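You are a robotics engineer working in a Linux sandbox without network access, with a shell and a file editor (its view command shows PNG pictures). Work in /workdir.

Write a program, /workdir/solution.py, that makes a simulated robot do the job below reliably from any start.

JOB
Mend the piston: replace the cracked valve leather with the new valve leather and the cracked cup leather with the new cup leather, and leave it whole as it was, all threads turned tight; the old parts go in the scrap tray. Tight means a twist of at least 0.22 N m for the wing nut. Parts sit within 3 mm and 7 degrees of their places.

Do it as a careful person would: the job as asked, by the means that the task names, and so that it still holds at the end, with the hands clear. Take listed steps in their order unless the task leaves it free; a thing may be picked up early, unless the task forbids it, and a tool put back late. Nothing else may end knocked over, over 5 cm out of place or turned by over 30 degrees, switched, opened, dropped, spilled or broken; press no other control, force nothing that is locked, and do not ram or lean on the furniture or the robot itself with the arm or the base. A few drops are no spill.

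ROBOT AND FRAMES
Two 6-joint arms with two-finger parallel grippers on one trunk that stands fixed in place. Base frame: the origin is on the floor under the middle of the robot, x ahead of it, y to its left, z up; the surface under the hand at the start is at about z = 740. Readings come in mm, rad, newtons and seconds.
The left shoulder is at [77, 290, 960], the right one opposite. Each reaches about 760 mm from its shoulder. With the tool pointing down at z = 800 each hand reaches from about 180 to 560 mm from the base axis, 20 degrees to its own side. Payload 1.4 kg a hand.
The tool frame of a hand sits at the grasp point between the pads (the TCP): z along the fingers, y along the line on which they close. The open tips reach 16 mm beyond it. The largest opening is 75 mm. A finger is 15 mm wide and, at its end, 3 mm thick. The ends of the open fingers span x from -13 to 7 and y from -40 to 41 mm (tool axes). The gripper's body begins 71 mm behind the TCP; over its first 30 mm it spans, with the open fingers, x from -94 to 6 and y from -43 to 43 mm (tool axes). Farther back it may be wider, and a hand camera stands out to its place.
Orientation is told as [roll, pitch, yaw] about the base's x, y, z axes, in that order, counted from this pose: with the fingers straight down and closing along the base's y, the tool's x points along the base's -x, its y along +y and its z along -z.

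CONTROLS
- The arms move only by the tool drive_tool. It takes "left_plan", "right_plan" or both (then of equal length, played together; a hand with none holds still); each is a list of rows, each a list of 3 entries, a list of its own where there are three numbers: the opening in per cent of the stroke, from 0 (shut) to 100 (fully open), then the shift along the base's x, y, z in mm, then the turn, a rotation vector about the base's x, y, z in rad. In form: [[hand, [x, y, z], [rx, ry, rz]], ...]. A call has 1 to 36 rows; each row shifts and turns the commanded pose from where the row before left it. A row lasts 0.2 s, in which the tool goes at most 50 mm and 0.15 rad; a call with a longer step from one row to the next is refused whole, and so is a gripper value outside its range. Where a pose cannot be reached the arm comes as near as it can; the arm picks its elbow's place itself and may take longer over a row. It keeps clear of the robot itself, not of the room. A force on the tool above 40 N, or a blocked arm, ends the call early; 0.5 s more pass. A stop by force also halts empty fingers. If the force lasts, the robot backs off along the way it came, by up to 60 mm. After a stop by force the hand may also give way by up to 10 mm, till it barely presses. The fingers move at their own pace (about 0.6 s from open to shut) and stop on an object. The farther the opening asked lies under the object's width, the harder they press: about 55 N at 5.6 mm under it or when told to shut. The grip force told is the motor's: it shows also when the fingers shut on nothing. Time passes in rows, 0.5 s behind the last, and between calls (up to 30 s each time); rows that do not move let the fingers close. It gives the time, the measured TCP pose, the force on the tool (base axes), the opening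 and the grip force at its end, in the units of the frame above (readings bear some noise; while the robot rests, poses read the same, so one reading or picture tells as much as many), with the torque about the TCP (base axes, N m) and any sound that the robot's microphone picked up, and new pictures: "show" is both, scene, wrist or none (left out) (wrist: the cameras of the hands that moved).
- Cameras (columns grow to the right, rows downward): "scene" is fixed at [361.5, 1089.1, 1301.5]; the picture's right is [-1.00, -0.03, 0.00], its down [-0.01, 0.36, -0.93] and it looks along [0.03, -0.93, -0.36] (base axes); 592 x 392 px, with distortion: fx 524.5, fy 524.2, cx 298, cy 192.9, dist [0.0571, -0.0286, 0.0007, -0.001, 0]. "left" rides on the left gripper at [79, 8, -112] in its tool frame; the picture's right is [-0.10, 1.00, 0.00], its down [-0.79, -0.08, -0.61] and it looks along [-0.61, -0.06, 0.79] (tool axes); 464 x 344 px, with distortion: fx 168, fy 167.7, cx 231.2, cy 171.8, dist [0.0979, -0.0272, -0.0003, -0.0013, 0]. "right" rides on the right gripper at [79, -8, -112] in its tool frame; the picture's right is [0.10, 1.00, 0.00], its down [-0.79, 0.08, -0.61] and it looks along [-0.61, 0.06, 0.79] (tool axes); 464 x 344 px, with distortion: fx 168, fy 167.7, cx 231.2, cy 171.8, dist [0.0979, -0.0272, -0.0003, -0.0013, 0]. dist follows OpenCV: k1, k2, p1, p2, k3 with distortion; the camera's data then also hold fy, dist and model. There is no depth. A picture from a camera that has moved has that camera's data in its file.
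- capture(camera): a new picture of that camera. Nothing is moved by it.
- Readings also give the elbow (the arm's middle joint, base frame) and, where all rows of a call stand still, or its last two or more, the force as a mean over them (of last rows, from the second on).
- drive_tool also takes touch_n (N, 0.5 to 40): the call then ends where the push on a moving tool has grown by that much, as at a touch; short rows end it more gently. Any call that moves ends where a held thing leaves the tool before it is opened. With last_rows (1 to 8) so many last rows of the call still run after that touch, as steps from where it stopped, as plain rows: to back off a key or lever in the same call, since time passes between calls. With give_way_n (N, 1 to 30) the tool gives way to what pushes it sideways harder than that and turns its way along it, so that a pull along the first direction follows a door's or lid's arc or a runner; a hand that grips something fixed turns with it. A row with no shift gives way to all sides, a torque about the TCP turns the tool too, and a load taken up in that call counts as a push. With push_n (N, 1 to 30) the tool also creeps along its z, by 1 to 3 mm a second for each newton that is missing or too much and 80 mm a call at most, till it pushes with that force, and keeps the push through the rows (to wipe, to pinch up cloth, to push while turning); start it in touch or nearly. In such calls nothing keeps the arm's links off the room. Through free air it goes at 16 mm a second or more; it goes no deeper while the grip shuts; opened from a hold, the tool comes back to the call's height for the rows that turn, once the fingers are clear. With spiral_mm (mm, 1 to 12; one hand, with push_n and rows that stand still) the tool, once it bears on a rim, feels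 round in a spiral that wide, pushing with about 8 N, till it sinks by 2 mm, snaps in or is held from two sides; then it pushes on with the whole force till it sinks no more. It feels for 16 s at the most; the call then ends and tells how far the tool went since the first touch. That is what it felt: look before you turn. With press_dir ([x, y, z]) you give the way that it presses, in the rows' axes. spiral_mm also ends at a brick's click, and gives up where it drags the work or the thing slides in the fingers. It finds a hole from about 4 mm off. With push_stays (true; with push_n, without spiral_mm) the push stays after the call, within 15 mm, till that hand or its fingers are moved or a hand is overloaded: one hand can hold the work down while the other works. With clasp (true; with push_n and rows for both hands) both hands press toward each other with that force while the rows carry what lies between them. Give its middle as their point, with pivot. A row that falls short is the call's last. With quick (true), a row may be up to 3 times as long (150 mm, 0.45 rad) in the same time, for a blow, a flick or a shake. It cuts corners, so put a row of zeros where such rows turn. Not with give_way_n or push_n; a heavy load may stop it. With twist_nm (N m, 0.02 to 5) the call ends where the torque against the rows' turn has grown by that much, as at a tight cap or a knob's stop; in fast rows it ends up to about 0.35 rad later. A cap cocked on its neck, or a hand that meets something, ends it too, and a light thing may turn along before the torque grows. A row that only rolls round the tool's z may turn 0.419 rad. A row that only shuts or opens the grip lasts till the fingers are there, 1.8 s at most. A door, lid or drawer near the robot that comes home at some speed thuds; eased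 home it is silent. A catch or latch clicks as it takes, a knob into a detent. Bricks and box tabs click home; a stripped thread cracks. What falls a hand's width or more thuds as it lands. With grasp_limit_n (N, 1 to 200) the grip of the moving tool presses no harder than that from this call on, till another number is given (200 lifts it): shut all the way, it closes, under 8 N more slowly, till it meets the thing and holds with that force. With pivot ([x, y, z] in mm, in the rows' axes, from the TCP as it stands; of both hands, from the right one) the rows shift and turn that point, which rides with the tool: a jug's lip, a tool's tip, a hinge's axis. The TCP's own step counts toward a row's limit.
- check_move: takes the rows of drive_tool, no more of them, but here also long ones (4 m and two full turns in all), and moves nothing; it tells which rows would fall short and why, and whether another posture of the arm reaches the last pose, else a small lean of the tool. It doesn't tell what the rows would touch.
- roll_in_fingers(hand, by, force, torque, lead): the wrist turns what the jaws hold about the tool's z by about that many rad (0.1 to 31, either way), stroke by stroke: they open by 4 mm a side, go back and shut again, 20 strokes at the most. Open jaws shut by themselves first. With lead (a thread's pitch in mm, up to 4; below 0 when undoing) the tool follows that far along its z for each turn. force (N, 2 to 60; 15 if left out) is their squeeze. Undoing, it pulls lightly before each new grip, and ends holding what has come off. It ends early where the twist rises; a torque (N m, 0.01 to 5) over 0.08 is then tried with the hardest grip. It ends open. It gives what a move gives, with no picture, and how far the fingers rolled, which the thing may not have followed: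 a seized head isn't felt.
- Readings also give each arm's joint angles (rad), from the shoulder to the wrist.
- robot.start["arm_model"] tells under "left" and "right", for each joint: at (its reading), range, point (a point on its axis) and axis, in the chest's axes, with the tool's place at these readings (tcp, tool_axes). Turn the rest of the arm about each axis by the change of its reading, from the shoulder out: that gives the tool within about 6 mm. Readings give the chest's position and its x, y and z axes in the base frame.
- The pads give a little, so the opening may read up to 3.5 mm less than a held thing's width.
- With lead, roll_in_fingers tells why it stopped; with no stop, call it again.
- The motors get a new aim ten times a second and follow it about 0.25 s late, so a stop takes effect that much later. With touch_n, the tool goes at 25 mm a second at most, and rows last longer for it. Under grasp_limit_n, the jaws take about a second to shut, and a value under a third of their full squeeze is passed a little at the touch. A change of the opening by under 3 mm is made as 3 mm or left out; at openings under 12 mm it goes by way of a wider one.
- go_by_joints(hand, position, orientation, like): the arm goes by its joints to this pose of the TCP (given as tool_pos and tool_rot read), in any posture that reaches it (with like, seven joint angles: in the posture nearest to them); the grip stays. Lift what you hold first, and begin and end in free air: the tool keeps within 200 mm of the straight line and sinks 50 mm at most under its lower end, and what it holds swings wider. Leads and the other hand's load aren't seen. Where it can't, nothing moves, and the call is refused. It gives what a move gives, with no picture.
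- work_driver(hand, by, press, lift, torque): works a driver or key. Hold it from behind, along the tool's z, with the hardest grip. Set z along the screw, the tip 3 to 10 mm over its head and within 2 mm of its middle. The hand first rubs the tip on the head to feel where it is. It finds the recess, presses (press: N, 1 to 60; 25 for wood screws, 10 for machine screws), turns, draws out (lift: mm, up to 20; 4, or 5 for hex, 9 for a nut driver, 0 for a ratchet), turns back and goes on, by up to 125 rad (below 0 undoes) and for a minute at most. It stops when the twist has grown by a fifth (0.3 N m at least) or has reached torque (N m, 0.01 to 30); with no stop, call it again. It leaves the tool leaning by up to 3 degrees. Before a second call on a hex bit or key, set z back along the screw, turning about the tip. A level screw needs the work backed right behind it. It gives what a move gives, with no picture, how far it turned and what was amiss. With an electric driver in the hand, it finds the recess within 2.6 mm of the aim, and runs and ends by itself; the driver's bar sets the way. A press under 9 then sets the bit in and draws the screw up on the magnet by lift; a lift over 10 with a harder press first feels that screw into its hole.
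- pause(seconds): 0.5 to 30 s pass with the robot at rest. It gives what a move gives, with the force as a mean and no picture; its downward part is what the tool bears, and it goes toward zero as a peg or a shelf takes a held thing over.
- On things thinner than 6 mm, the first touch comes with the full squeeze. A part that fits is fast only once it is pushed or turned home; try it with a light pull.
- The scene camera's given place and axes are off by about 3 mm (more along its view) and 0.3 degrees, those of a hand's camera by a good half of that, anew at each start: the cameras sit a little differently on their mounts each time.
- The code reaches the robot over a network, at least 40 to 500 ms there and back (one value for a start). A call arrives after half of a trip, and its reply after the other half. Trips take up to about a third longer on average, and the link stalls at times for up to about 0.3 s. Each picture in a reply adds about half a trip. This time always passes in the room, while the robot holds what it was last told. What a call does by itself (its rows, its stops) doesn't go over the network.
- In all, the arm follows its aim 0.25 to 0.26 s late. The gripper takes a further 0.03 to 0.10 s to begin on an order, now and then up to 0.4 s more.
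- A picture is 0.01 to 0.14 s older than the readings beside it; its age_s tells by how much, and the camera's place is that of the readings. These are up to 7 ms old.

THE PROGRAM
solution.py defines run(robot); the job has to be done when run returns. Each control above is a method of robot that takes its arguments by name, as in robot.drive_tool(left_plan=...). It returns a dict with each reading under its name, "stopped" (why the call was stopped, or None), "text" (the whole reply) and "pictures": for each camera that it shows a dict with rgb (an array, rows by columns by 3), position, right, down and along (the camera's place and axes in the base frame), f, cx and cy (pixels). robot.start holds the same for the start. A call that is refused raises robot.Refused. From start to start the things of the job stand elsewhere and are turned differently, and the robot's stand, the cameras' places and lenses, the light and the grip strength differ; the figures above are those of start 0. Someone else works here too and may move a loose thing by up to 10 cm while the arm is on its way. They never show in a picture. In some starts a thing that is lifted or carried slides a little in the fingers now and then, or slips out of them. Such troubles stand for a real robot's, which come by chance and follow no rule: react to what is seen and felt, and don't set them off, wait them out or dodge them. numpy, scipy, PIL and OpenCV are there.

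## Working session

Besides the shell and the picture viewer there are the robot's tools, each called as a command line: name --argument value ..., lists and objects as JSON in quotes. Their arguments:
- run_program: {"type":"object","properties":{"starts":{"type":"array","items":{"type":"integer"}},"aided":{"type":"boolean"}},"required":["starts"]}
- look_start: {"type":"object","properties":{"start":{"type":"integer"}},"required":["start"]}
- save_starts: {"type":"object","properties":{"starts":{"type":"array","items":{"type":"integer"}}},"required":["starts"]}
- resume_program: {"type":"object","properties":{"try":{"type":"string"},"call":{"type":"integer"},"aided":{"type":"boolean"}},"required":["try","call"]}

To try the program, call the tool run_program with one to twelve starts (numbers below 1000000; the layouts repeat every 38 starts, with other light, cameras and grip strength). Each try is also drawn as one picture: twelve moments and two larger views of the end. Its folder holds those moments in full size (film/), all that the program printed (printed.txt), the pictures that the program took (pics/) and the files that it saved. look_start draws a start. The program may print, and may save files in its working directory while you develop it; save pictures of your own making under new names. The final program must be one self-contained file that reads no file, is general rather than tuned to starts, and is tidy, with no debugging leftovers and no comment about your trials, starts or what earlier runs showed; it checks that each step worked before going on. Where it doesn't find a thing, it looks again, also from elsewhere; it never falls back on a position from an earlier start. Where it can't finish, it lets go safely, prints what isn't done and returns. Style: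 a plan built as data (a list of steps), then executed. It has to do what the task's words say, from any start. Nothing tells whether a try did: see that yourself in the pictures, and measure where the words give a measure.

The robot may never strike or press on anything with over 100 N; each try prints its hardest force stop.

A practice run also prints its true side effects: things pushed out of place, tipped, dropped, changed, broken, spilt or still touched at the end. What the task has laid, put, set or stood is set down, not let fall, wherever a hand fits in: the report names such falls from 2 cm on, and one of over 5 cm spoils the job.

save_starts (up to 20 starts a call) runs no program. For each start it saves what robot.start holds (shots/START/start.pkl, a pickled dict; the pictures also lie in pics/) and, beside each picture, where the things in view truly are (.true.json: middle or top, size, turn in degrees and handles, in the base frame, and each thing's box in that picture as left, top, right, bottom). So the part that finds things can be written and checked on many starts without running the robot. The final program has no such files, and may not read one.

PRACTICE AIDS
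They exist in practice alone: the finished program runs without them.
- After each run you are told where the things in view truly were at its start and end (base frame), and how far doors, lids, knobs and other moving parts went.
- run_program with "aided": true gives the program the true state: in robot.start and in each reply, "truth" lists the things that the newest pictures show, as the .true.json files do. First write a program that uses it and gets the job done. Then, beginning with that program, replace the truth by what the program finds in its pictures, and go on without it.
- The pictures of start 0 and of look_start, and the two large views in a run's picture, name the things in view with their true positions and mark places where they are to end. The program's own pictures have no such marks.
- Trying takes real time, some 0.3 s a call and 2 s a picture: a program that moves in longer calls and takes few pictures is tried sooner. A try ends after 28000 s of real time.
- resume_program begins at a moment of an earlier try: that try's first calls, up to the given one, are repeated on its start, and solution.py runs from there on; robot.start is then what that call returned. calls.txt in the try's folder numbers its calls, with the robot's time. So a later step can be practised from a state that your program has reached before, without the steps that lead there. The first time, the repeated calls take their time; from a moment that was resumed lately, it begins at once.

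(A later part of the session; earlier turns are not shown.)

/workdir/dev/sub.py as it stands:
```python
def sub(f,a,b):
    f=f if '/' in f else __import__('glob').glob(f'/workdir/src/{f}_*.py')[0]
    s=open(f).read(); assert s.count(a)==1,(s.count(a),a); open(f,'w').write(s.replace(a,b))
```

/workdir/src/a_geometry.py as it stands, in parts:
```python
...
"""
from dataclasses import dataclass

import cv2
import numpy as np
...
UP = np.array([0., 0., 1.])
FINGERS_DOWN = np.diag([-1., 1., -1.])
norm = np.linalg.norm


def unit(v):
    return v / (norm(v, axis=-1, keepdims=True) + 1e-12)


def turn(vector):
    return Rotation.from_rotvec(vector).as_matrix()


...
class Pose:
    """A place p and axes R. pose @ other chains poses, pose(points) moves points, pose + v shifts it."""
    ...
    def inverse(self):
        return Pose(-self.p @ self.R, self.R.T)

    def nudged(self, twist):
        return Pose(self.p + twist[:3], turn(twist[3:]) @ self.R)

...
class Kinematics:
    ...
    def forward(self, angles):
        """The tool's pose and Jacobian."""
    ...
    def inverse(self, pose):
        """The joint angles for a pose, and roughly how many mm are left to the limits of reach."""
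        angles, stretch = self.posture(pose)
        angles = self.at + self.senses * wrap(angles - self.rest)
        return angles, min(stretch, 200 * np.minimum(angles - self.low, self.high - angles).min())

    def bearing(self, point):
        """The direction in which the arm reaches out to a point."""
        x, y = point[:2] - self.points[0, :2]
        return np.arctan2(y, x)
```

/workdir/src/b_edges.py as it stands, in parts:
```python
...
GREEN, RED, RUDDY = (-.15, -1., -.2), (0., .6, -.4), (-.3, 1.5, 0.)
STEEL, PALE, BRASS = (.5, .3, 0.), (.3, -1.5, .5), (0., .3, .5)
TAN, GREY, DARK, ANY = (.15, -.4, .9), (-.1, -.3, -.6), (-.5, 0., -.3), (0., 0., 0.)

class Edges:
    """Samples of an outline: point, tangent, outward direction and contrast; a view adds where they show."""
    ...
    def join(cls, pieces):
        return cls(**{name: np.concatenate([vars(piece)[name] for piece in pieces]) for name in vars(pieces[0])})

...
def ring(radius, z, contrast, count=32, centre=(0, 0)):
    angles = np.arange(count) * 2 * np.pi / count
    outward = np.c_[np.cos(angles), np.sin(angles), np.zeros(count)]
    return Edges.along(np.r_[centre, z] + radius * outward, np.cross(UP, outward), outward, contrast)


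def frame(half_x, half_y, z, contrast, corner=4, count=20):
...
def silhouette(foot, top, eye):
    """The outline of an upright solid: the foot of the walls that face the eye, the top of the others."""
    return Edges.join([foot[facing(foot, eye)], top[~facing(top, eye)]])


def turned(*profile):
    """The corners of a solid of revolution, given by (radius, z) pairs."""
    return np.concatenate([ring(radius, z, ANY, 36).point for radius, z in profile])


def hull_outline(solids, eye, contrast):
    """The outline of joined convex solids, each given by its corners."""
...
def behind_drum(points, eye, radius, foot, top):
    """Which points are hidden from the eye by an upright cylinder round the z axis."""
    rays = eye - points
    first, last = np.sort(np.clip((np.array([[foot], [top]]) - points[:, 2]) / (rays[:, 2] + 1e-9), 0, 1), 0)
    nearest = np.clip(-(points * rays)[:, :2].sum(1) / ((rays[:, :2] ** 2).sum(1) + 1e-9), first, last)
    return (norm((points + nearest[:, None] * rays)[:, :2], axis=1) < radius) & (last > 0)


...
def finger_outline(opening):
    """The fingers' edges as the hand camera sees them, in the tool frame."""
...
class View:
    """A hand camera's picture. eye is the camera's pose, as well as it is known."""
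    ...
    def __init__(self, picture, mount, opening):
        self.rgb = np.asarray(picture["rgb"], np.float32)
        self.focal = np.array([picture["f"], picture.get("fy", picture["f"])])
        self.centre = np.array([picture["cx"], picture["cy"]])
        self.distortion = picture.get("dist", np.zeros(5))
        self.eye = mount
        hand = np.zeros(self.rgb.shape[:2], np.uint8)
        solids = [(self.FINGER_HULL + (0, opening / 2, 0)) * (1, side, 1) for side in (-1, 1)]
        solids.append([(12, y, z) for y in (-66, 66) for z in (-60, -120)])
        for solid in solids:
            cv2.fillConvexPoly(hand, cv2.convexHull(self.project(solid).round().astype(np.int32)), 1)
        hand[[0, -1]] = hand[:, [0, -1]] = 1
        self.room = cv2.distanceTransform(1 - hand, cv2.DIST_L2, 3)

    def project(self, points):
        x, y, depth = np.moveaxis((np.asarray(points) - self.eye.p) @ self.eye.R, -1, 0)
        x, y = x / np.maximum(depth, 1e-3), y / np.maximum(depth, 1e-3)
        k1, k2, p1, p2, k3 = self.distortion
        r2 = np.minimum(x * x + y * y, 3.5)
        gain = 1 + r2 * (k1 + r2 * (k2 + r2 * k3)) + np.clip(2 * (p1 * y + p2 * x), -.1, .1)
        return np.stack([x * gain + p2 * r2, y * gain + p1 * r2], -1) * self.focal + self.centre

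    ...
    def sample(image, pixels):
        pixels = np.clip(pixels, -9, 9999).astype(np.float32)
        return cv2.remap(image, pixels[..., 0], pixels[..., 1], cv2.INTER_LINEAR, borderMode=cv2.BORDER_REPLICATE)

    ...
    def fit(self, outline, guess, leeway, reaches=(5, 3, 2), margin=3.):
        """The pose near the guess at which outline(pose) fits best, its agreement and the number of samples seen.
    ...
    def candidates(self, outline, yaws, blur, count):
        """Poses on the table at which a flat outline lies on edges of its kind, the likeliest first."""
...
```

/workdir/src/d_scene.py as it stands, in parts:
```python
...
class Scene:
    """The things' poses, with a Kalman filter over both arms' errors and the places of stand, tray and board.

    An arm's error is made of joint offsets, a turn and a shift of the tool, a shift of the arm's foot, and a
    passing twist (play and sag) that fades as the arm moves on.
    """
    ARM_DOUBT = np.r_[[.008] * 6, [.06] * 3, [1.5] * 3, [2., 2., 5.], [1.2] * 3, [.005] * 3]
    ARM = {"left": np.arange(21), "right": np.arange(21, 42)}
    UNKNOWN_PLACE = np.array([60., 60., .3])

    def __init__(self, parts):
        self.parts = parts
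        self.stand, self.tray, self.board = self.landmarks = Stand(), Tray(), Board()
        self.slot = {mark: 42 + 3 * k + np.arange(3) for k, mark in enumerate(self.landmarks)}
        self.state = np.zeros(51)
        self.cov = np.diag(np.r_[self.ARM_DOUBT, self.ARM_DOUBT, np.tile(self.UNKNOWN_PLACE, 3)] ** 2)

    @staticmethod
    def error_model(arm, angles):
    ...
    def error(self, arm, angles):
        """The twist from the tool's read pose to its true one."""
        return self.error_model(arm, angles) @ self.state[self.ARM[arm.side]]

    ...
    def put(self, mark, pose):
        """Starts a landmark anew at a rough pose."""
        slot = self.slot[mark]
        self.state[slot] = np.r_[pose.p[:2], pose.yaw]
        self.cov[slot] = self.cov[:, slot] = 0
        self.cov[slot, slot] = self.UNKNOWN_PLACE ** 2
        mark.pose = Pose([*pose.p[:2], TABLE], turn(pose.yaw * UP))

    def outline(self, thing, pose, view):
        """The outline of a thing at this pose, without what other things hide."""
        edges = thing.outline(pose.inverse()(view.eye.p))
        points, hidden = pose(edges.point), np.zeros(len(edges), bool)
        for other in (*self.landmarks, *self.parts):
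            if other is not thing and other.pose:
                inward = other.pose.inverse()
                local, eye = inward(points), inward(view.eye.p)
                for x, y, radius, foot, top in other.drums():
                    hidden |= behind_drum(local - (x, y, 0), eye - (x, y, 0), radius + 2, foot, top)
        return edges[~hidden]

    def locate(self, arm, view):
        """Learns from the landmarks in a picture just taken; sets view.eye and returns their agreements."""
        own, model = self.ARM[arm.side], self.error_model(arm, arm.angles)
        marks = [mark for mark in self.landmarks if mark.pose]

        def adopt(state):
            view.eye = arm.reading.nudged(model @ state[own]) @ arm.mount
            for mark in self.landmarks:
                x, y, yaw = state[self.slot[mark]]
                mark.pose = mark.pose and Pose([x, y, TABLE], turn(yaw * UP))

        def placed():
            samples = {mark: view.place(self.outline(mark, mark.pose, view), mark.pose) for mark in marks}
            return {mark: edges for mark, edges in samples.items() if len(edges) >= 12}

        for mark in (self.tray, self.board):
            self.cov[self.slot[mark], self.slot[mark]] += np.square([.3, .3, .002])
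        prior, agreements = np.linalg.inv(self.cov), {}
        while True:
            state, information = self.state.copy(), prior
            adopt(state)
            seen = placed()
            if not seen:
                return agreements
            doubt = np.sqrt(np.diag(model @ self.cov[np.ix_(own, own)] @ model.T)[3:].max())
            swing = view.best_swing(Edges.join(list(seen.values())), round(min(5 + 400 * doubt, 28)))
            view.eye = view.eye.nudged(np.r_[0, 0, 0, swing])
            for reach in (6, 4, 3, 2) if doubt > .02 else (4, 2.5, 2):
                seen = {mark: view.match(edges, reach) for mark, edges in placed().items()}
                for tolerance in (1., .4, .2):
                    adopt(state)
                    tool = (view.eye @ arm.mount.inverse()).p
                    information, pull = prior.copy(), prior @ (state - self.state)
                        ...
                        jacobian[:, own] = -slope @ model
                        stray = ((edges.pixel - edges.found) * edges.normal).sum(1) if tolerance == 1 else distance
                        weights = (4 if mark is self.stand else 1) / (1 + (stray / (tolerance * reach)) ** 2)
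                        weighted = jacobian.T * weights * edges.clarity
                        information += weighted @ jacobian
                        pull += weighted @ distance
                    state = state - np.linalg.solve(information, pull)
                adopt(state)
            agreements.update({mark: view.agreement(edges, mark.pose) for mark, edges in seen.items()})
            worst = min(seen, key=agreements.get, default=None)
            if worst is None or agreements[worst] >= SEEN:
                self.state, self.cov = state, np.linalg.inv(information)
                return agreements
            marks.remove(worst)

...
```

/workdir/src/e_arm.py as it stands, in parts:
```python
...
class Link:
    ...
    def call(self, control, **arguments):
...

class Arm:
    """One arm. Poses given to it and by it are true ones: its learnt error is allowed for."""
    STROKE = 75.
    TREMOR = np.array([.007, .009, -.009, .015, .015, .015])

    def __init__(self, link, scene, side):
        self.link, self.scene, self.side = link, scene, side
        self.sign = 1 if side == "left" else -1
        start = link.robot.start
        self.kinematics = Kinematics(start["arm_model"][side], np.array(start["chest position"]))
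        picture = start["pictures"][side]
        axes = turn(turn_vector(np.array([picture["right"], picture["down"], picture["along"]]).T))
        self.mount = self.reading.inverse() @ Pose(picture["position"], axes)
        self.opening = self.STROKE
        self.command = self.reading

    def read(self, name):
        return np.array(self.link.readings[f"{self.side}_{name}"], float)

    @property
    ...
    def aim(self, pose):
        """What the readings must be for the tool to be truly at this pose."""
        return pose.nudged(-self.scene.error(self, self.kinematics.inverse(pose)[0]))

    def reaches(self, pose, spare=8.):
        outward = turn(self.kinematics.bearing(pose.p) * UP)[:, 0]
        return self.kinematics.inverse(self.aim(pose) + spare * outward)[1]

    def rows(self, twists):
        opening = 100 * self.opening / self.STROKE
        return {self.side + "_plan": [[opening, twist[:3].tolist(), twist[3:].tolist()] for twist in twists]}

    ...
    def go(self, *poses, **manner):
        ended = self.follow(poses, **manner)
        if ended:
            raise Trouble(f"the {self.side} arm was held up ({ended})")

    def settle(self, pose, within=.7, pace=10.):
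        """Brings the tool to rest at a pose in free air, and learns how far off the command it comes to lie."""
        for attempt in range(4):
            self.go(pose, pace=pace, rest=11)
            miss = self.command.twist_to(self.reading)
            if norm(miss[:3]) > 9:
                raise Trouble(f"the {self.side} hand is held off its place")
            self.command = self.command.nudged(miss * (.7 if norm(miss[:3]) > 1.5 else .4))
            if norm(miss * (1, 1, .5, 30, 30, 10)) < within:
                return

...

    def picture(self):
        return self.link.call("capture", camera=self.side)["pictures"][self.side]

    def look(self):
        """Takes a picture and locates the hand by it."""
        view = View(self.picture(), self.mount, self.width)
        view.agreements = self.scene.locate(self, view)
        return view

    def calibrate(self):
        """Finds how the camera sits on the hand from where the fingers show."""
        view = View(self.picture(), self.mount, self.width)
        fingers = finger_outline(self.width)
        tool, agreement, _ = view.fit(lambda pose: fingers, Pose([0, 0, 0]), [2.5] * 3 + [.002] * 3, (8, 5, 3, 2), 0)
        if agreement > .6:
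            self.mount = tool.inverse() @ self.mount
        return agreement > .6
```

View /workdir/tmp/m.png

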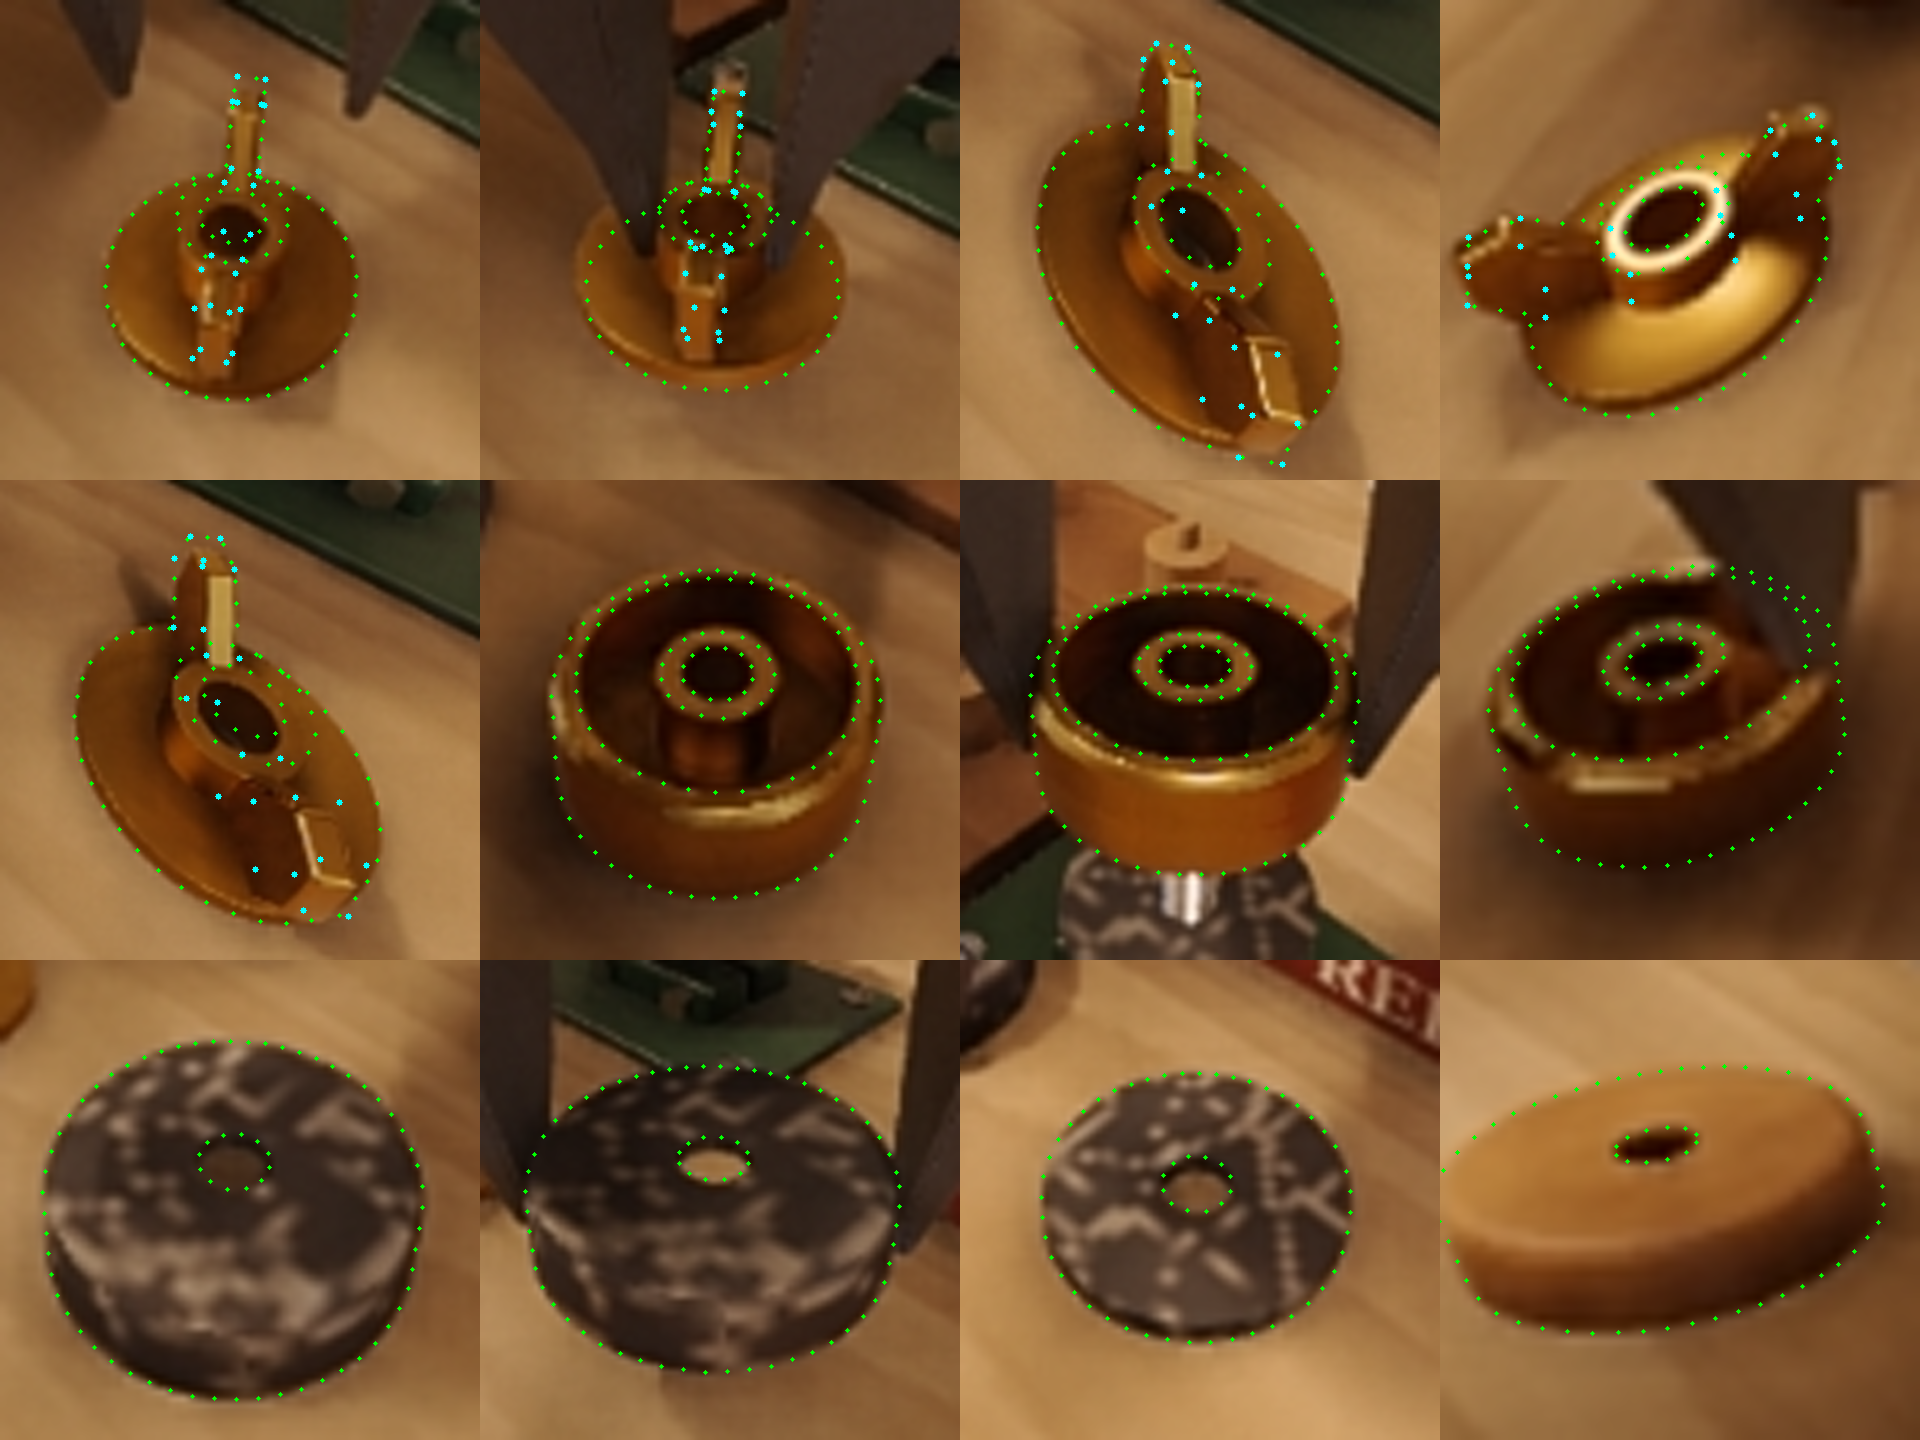

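```bash
cd /workdir && cat > tmp/tune_nut.py <<'E'
import pickle,sys,time
for f in 'a_geometry b_edges c_things'.split(): exec(open(f'src/{f}.py').read())
sys.path.insert(0,'tmp'); from mont import mont
np.set_printoptions(precision=2,suppress=True,linewidth=150)
D=[]
for run,sy in(('012_start22',-20),('010_start3',-20),('010_start78',-70),('010_start40',-70)):
  for v in pickle.load(open(f'tmp/views_{run}.pkl','rb')):
    t=v['truth'].get('wing nut')
    if not t or v['n']<9: continue
    view=View(v['pic'],Pose(*v['mount']),v['width']); view.eye=Pose(*v['eye'])
    g=Pose(np.array(t['centre'])+[v['stand'][0]-435,v['stand'][1]-sy,-12],turn(np.radians(t['yaw'])*UP))
    px=view.project(g([0,0,10]))
    if view.sample(view.room,px[None,None])[0,0]>22 and norm(g.p-view.eye.p)<200 and t['centre'][2]<755: D.append((view,g))
print(len(D))
names='R T hr hz hole wt x1 z1 x2 z2 x3 z3 x4 z4 z5'.split()
P=np.array([20,2.5,8.5,14.5,5,2.3, 17,7,24,16,22,24,16,24,14.])
def model(P):
    R,T,hr,hz,hole,wt,x1,z1,x2,z2,x3,z3,x4,z4,z5=P
    wing=lambda s:np.array([(s*x,y,z) for x,z in [(8,3),(x1,z1),(x2,z2),(x3,z3),(x4,z4),(8,z5)] for y in(-wt,wt)],float)
    S=[turned((R,0),(R,T)),turned((hr,3),(hr,hz)),wing(1),wing(-1)]
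    rings=[ring(hr,hz,ANY,14),ring(hole,hz,(-.5,0,0),12)]
    def ol(eye):
        w=hull_outline(S[2:],eye,ANY)
        return Edges.join([hull_outline(S,eye,BRASS),w[abs(w.point[:,0])>10]]+rings)
    return ol
def poses(P,lee): 
    ol=model(P); return [view.fit(lambda p:ol(p.inverse()(view.eye.p)),g,lee) for view,g in D]
def score(P,ps):
    ol=model(P); return np.mean([view.fit(lambda p:ol(p.inverse()(view.eye.p)),p[0],[1,1,.05,.002,.002,.02],(2,))[1] for (view,g),p in zip(D,ps)])
for step in(1.5,1,.7,.5,.3):
    ps=poses(P,[2,2,.2,.003,.003,.03]); best=score(P,ps)
    for i in range(len(P)):
        for s in(1,-1):
            for rep in range(3):
                Q=P.copy(); Q[i]+=s*step*(.4 if i in(0,1,2,4,5) else 1); sc=score(Q,ps)
                if sc>best: best,P=sc,Q
                else: break
    print(round(best,3),dict(zip(names,P.round(1).tolist())))
ps=poses(P,[4,4,4,.02,.02,.1]); E=np.array([p[0].p-g.p for p,(v,g) in zip(ps,D)]); print(E.mean(0),E.std(0))
E
time python3 tmp/tune_nut.py
```

```text
15
0.737 {'R': 21.2, 'T': 3.7, 'hr': 9.1, 'hz': 13.0, 'hole': 5.6, 'wt': 2.3, 'x1': 17.0, 'z1': 7.0, 'x2': 24.0, 'z2': 16.0, 'x3': 22.0, 'z3': 24.0, 'x4': 17.5, 'z4': 24.0, 'z5': 14.0}
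0.789 {'R': 21.2, 'T': 3.3, 'hr': 8.7, 'hz': 13.0, 'hole': 5.6, 'wt': 2.3, 'x1': 18.0, 'z1': 7.0, 'x2': 24.0, 'z2': 15.0, 'x3': 22.0, 'z3': 24.0, 'x4': 17.5, 'z4': 23.0, 'z5': 14.0}
0.795 {'R': 21.2, 'T': 3.3, 'hr': 9.0, 'hz': 12.3, 'hole': 5.6, 'wt': 2.3, 'x1': 19.4, 'z1': 7.0, 'x2': 24.0, 'z2': 15.0, 'x3': 22.0, 'z3': 24.0, 'x4': 17.5, 'z4': 23.0, 'z5': 14.0}
0.802 {'R': 21.2, 'T': 3.1, 'hr': 9.0, 'hz': 12.3, 'hole': 5.4, 'wt': 2.3, 'x1': 19.9, 'z1': 7.0, 'x2': 24.0, 'z2': 15.0, 'x3': 22.0, 'z3': 24.0, 'x4': 18.0, 'z4': 23.0, 'z5': 14.5}
0.806 {'R': 21.2, 'T': 3.0, 'hr': 8.9, 'hz': 12.6, 'hole': 5.5, 'wt': 2.3, 'x1': 19.6, 'z1': 6.4, 'x2': 24.0, 'z2': 15.0, 'x3': 22.0, 'z3': 24.0, 'x4': 17.7, 'z4': 22.4, 'z5': 14.5}
[-0.14  0.75 -0.43] [0.57 0.54 0.4 ]
real	0m14.727s
user	0m14.662s
sys	0m0.116s
```

```bash
cd /workdir && cp -r src src_old && cat > src/c_things.py <<'E'

# ---------------------------------------------------------------- the things of the job

TABLE = 740.
WORK_AREA = (170., 760.), (-480., 520.)
ROD_TOP, THREAD_TOP, THREAD_PITCH = 74., 65., 1.5
PEGS = [(x, y) for x in (-42, 42) for y in (-85, 0, 85)]


class Thing:
    """Something on the table. Its pose is that of the middle of its underside; sure tells whether it holds."""
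    name = ""
    pose = None
    sure = False

    def drums(self):
        """Upright cylinders (x, y, radius, foot, top) that hide what lies behind them."""
        return []

    def slabs(self):
        """Boxes (x, y, half length, half width, top) that make up the rest of its bulk."""
        return []

    def blocks(self):
        """Its bulk seen from above, in the base frame: (x, y, top, yaw, half length, half width, radius)."""
        return ([(*self.pose([x, y, top]), 0, 0, 0, radius) for x, y, radius, _, top in self.drums()]
                + [(*self.pose([x, y, top]), self.pose.yaw, *halves, 0) for x, y, *halves, top in self.slabs()])


class Stand(Thing):
    name, plan_view, blur = "piston's stand", frame(36, 50, 4, GREEN), 7.
    FOOT, TOP = frame(35.8, 49.8, .6, GREEN), frame(35.8, 49.8, 4, GREEN)
    SCREWS = [ring(4.3, 5.6, STEEL, 10, (x, y)) for x in (-26, 26) for y in (-40, 40)]

    def outline(self, eye):
        edges = Edges.join([silhouette(self.FOOT, self.TOP, eye)] + self.SCREWS)
        return edges[~behind_drum(edges.point, eye, 22, 8, 30) & ~behind_drum(edges.point, eye, 30, 36, 60)]

    def drums(self):
        return [(0, 0, 23, 0, 24), (0, 0, 15, 24, 29), (0, 0, 5, 30, ROD_TOP)]

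    def slabs(self):
        return [(0, 0, 36, 50, 5)]


class Tray(Thing):
    name, plan_view, blur = "scrap tray", frame(66, 88, 14, RED, 14), 9.
    FOOT, TOP = frame(58.8, 84.2, 3, RED, 14), frame(58.8, 84.2, 28, RED, 14)
    FLOOR = 4.

    def outline(self, eye):
        return silhouette(self.FOOT, self.TOP, eye)

    def slabs(self):
        walls = [[(56.5 * side, 0, 3.5, 85, 28), (0, 81.5 * side, 60, 3.5, 28)] for side in (-1, 1)]
        return [(0, 0, 60, 85, self.FLOOR), *walls[0], *walls[1]]

    def holds(self, part):
        return bool(np.all(abs(self.pose.inverse()(part.middle)) < (45, 70, 26)))


class Board(Thing):
    name, plan_view, blur = "peg board", frame(84, 126, 6, RUDDY), 5.
    FOOT, TOP = frame(82, 125, 1, RUDDY, count=28), frame(82, 125, 10, RUDDY, count=28)
    PEG_ENDS = [Edges.join([ring(13, z, PALE, 14, peg) for peg in PEGS]) for z in (10, 30)]

    def outline(self, eye):
        edges = silhouette(self.FOOT, self.TOP, eye)
        for x, y, radius, foot, top in self.drums():
            edges = edges[~behind_drum(edges.point - (x, y, 0), eye - (x, y, 0), radius + 3, foot, top)]
        return Edges.join([edges, silhouette(*self.PEG_ENDS, eye)])

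    def drums(self):
        return [(x, y, *size) for x, y in PEGS for size in ((13, 10, 29), (4, 30, 38))]

    def slabs(self):
        return [(0, 0, 82, 125, 10)]


@dataclass
class Grip:
    """Where the fingers take a part: its width there, that place's height on it, and how far they reach below."""
    width: float
    height: float
    depth: float


class Part(Thing):
    """A round part of the piston. In its place its underside is at level, and its hole begins bore above that."""
    bore = 0.
    flat_tilts = (0., np.pi)
    spins = (0.,)

    def __init__(self, name, contrast):
        self.name, self.contrast = name, contrast
        self.corners = np.concatenate(self.SOLIDS)
        self.radius, self.height = norm(self.corners[:, :2], axis=1).max(), self.corners[:, 2].max()
        self.plan_view = ring(self.radius, self.height / 2, contrast)

    @property
    def middle(self):
        return self.pose(self.height / 2 * UP)

    def resting(self, place, axes):
        """Its pose with these axes when it rests on a level surface, its middle over the place."""
        middle = axes[:, 2] * (self.height / 2, self.height / 2, 0)
        return Pose(place - middle - (self.corners @ axes[2]).min() * UP, axes)

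    def outline(self, eye):
        marks = self.TOP_MARKS if eye[2] > self.height else self.UNDER_MARKS
        return Edges.join([hull_outline(self.SOLIDS, eye, self.contrast)] + marks)

    def drums(self):
        return [(0, 0, self.radius, 0, self.height)]

    def blocks(self):
        return [(*self.middle[:2], self.pose(self.corners)[:, 2].max(), 0, 0, 0, self.radius)]

    def grips(self):
        """The ways to take it as it lies: a grip and the hand's yaw."""
        lean = np.arctan2(self.pose.R[1, 2], self.pose.R[0, 2])
        return [(self.GRIP, lean + yaw) for yaw in YAWS]


class ValveLeather(Part):
    level, squeeze, flat_tilts = 30., 25., (0.,)
    SOLIDS = [turned((24, 0), (24, 4))]
    TOP_MARKS, UNDER_MARKS = [ring(5.4, 4, ANY, 10)], [ring(5.4, 0, ANY, 10)]
    GRIP = Grip(48, 2, 6)


class CupLeather(Part):
    level, squeeze, bore = 41.5, 14., 10.5
    SOLIDS = [turned((28.5, 0), (28.5, 11.5), (27.6, 13.6), (25.5, 14.5))]
    TOP_MARKS, UNDER_MARKS = [ring(5.4, 14.5, ANY, 14)], [ring(5.4, 10.5, ANY, 10), ring(24.8, 0, ANY, 16)]
    GRIP = Grip(57, 8, 6)


class Seat(Part):
    level, squeeze = 34., 40.
    SOLIDS = [turned((24.5, .3), (24.5, 16), (23, 18))]
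    TOP_MARKS = [ring(21, 18, SHADED, 30), ring(8.5, 18, STEEL, 14), ring(5.3, 18, SHADED, 10)]
    UNDER_MARKS = [ring(5.3, 0, SHADED, 14)]
    GRIP = Grip(49, 8, 6)


class WingNut(Part):
    level, squeeze, flat_tilts = 56., 200., (0.,)
    spins = np.arange(8) * np.pi / 8
    WING = np.array([(x, y, z) for x, z in ((8, 3), (19.6, 6.5), (24, 15), (22, 24), (17.7, 22.6), (8, 14))
                     for y in (-2.3, 2.3)])
    SOLIDS = [turned((21.1, 0), (21.1, 3)), turned((8.9, 3), (8.9, 12.7)), WING, WING * (-1, 1, 1)]
    TOP_MARKS, UNDER_MARKS = [ring(8.9, 12.7, ANY, 14), ring(5.5, 12.7, SHADED, 12)], [ring(5.5, 0, SHADED, 14)]
    GRIP, HUB = Grip(42, 1.5, 5), Grip(17.5, 11.5, 5)

    def outline(self, eye):
        wings = hull_outline(self.SOLIDS[2:], eye, ANY)
        return Edges.join([super().outline(eye), wings[(abs(wings.point[:, 0]) > 10) & (eye[2] > self.height)]])

    def grips(self):
        if self.pose.tilt > .9:
            return super().grips()
        wings = np.arctan2(self.pose.R[1, 0], self.pose.R[0, 0])
        return [(self.HUB, wings), (self.HUB, wings + np.pi)]


class Terrain:
    """The heights of things on the table."""

    def __init__(self, things):
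        self.blocks = np.array([(0, 0, TABLE, 0, 0, 0, 1e4)] + [block for thing in things for block in thing.blocks()])

    def height(self, points, margin):
        """The top of the highest thing within margin of each point."""
        x, y, top, yaw, half_length, half_width, radius = self.blocks.T
        offset = (points[..., :1] - x + 1j * (points[..., 1:2] - y)) * np.exp(-1j * yaw)
        gap = np.hypot(np.maximum(abs(offset.real) - half_length, 0), np.maximum(abs(offset.imag) - half_width, 0))
        return np.where(gap <= radius + margin, top, 0).max(-1)

    def headroom(self, points, margin):
        return (points[..., 2] - self.height(points, margin)).min()

E
python3 - <<'E'
import sys; sys.path.insert(0,'/workdir/dev')
from sub import sub
sub('a',"norm = np.linalg.norm\n","YAWS = np.arange(24) * np.pi / 12\nnorm = np.linalg.norm\n")
sub('b',"TAN, GREY, DARK, ANY = (.15, -.4, .9), (-.1, -.3, -.6), (-.5, 0., -.3), (0., 0., 0.)","TAN, GREY, DARK = (.15, -.4, .9), (-.1, -.3, -.6), (-.5, 0., -.3)\nSHADED, ANY = (-.5, 0., 0.), (0., 0., 0.)")
s=open('src/d_scene.py').read()
s='\n'+s
s=s.replace('''    def __init__(self, parts):
        self.parts = parts
''','''    SNUG, LOOSE = [4., 4., .2, .003, .003, .15], [4., 4., 4., .2, .2, .2]

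    def __init__(self, parts):
        self.parts = parts
        self.on_rod = {}
        self.in_hand = None
''')
s=s.replace("    UNKNOWN_PLACE = np.array([60., 60., .3])\n\n","    UNKNOWN_PLACE = np.array([60., 60., .3])\n")
i=s.index('    def outline(self, thing'); j=s.index('    def locate(')
s=s[:i]+'''    def mount(self, part, level, yaw=0.):
        """Notes that a part is on the rod."""
        self.on_rod[part] = Pose(level * UP, turn(yaw * UP))
        part.pose, part.sure = self.stand.pose and self.stand.pose @ self.on_rod[part], True

    def others(self, *things):
        return [thing for thing in (*self.landmarks, *self.parts) if thing.pose and thing not in things]

    def terrain(self, without=None):
        return Terrain(self.others(without, self.in_hand))

    def hidden(self, thing, points, eye):
        """Which points of a thing are hidden from the eye by other things."""
        hidden = np.zeros(len(points), bool)
        for other in self.others(thing):
            inward = other.pose.inverse()
            local, local_eye = inward(points), inward(eye)
            for x, y, radius, foot, top in other.drums():
                hidden |= behind_drum(local - (x, y, 0), local_eye - (x, y, 0), radius + 1.5, foot, top - .5)
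        return hidden

    def outline(self, thing, pose, view):
        edges = thing.outline(pose.inverse()(view.eye.p))
        return edges if thing is self.in_hand else edges[~self.hidden(thing, pose(edges.point), view.eye.p)]

'''+s[j:]
s=s.replace('''                mark.pose = mark.pose and Pose([x, y, TABLE], turn(yaw * UP))
''','''                mark.pose = mark.pose and Pose([x, y, TABLE], turn(yaw * UP))
            for part, place in self.on_rod.items():
                part.pose = self.stand.pose and self.stand.pose @ place
            if self.in_hand:
                self.in_hand.pose = view.eye @ arm.mount.inverse() @ arm.hold
''')
s=s.replace('''sets view.eye and returns their agreements."""''','''sets view.eye and notes which of them are there."""''')
s=s.replace("        prior, agreements = np.linalg.inv(self.cov), {}\n","        prior = np.linalg.inv(self.cov)\n")
s=s.replace("            if not seen:\n                return agreements\n","            if not seen:\n                return\n")
i=s.index('            agreements.update(')
s=s[:i]+'''            agreements = {mark: view.agreement(edges, mark.pose) for mark, edges in seen.items()}
            view.agreements.update(agreements)
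            worst = min(seen, key=agreements.get, default=None)
            if worst is None or agreements[worst] >= SEEN:
                self.state, self.cov = state, np.linalg.inv(information)
                for mark, edges in seen.items():
                    mark.sure |= agreements[mark] > SURE and len(edges) > 35
                return
            marks.remove(worst)
            worst.sure &= len(seen[worst]) < 25

    def discover(self, mark, view):
        """Searches the whole picture for a landmark; tells whether it was found."""
        leeway = [20, 20, 20, .06, .06, .2]
        fits = [view.fit(lambda pose: self.outline(mark, pose, view), guess, leeway, (9, 6, 4, 3, 2))
                for yaws in np.radians(np.arange(-87, 90, 6)).reshape(5, -1)
                for guess in view.candidates(mark.plan_view, yaws, mark.blur, 2)]
        pose, agreement, count = max(fits, key=lambda fit: fit[1] * min(fit[2], 70))
        if agreement > SURE and count > 35:
            self.put(mark, pose)
        return agreement > SURE and count > 35

    def fit(self, part, view, guess, leeway, reaches=(6, 4, 2.5, 2)):
        """The part's pose near the guess, and its agreement, which is lowered where little of the part shows."""
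        pose, agreement, count = view.fit(lambda pose: self.outline(part, pose, view), guess, leeway, reaches)
        return pose, agreement * min(count / 40, 1)

    def refit(self, part, view, guess):
        """Fits a part at the guessed height and tilt, unless it fits clearly better at another."""
        snug, snug_agreement = self.fit(part, view, guess, self.SNUG)
        loose, agreement = self.fit(part, view, snug, self.LOOSE)
        return (loose, agreement - .1) if agreement - .1 > snug_agreement else (snug, snug_agreement)

    def flat_poses(self, part, view, middle, tilts, yaws):
        """The poses in which a part that shows at this point could lie flat on something."""
        terrain, ray = self.terrain(part), middle - view.eye.p
        for floor in TABLE + np.array([0., 4., 10., 30.]):
            place = middle + ray * (floor + part.height / 2 - middle[2]) / ray[2] - part.height / 2 * UP
            if terrain.height(place, 0) - 2 < floor < terrain.height(place, 6) + 2:
                yield from (part.resting(place, turn(yaw * UP) @ turn([tilt, 0, 0])) for tilt in tilts for yaw in yaws)

    def plainly_shown(self, part, view):
        edges = view.place(self.outline(part, part.pose, view), part.pose)
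        return len(edges) >= 40 and unit(view.eye.p - part.pose.p)[2] > .5

    def follow(self, part, view):
        """Fits a loose part near where it was."""
        tilts = [tilt for tilt in part.flat_tilts if abs(part.pose.tilt - tilt) < .4]
        flat = [self.refit(part, view, pose) for pose in self.flat_poses(part, view, part.middle, tilts, [part.pose.yaw])]
        pose, agreement = self.fit(part, view, part.pose, self.LOOSE)
        return max(flat + [(pose, agreement - .1)], key=second)

    def review(self, view):
        """Checks the loose parts that the picture should show."""
        for part in self.parts:
            if part.pose and part not in (*self.on_rod, self.in_hand) and self.plainly_shown(part, view):
                pose, agreement = self.follow(part, view)
                view.agreements[part] = agreement
                part.sure &= agreement > SEEN
                if part.sure:
                    part.pose = pose

    def seek(self, part, view):
        """Searches the whole picture for a part, lying in any way."""
        middles = [pose.p + part.height / 2 * UP for pose in view.candidates(part.plan_view, [0.], 5., 5)]
        taken = [other.middle for other in self.parts if other.sure and other.pose and other not in self.on_rod]
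        middles = [middle for middle in middles if all(norm(middle - other) > 35 for other in taken)]
        fits = [self.refit(part, view, pose) for middle in middles
                for pose in self.flat_poses(part, view, middle, part.flat_tilts, part.spins)]
        if part.pose:
            fits.append(self.follow(part, view))
        pose, agreement = max(fits, key=second, default=(None, 0))
        view.agreements[part] = agreement
        if agreement > SEEN + .1:
            part.pose, part.sure = pose, agreement > SURE + .1 and norm(pose.p - view.eye.p) < 240


SEEN, SURE = .3, .45


def second(pair):
    return pair[1]

'''
open('src/d_scene.py','w').write(s)

s='\n'+open('src/e_arm.py').read()
s=s.replace('''class Arm:
''','''@cache
def hand_points(*openings):
    """Points on the fingers at these openings, and round the hand's body and camera, in the tool frame."""
    points = [(x, y, z) for x in (-100, -72, -44, -16, 16) for y in (-70, -42, -14, 14, 42, 70) for z in (-58, -110)]
    points += [(79 + 32 * np.sin(slope), y, -112 + 32 * np.cos(slope)) for slope in (0, .7, 1.4) for y in (-30, 0, 30)]
    for z in (16, 12, 6, -2, -12, -24, -36, -48):
        near, far = 7 + .065 * (16 - z), -3 - .75 * (16 - z)
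        thickness = np.interp(-z, [-16, 18, 38, 48], [2.5, 6.5, 13.3, 20])
        section = [(near, 0), (near, thickness), ((near + far) / 2, .7 * thickness), (far, 0), (far, 2.5)]
        points += [(x, side * (opening / 2 + y), z) for x, y in section for opening in openings for side in (-1, 1)]
    return np.array(points)


class Arm:
''')
s=s.replace('''        self.command = self.reading

    def read(''','''        self.command = self.reading
        self.calibrated = False
        self.hold = None

    def read(''')
i=s.index('    def reaches('); j=s.index('    def rows(')
s=s[:i]+'''    def spare(self, pose):
        """How far inside the arm's reach a pose is."""
        return self.kinematics.inverse(self.aim(pose))[1]

'''+s[j:]
s=s.replace('''    def settle(self''','''    def travel(self, goal):
        """Goes to a pose in free air: up as far as need be, across by the joints, and down."""
        kinematics, start, terrain = self.kinematics, self.pose, self.scene.terrain()
        bulk = hand_points(round(self.width), round(self.width if self.hold else self.opening))
        if self.hold:
            bulk = np.r_[bulk, self.hold(self.scene.in_hand.corners[::3] * [[[1]], [[.4]]]).reshape(-1, 3)]
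        for height in max(start.p[2], goal.p[2]) + np.arange(0, 130, 8):
            first, last = (kinematics.nearest(self.aim(end + (height - end.p[2]) * UP)) for end in (start, goal))
            way = [kinematics.forward(angles)[0].nudged(self.scene.error(self, angles))
                   for angles in np.linspace(first, last, int(norm((last - first) * (18, 12, 9, 3, 6, 7.5))) + 2)]
            if all(terrain.headroom(pose(bulk), 14) > 14 for pose in way):
                break
        self.go(*way, goal)

    def settle(self''')
i=s.index('    def picture(')
s=s[:i]+'''    def look(self):
        """Takes a picture, and by it locates the hand, its load and the things in view."""
        picture = self.link.call("capture", camera=self.side)["pictures"][self.side]
        if not self.calibrated and not self.hold:
            self.calibrate(View(picture, self.mount, self.width))
        view = View(picture, self.mount, self.width)
        if self.hold:
            view.eye = self.hold.inverse() @ self.mount
            slide, agreement = self.scene.refit(self.scene.in_hand, view, Pose([0, 0, 0]))
            view.agreements[self.scene.in_hand] = agreement
            if agreement > SEEN:
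                self.hold = self.hold @ slide
        self.scene.locate(self, view)
        self.scene.review(view)
        return view

    def calibrate(self, view):
        """Finds how the camera sits on the hand from where the fingers show."""
        fingers = finger_outline(self.width)
        tool, agreement, _ = view.fit(lambda pose: fingers, Pose([0, 0, 0]), [2.5] * 3 + [.002] * 3, (8, 5, 3, 2), 0)
        if agreement > .6:
            self.mount, self.calibrated = tool.inverse() @ self.mount, True

'''
open('src/e_arm.py','w').write(s)
sub('a','''    def bearing(self, point):''','''    def nearest(self, pose):
        """Joint angles well inside their ranges that come near to a pose."""
        angles = self.inverse(pose)[0]
        angles[2] = max(angles[2], self.at[2] - self.rest[2] + .25)
        return np.clip(angles, self.low + .03, self.high - .03)

    def bearing(self, point):''')
sub('a',"from dataclasses import dataclass\n","from dataclasses import dataclass\nfrom functools import cache\n")
sub('b',"        self.eye = mount\n","        self.eye = mount\n        self.agreements = {}\n")
E
```

```text
(no output)
```

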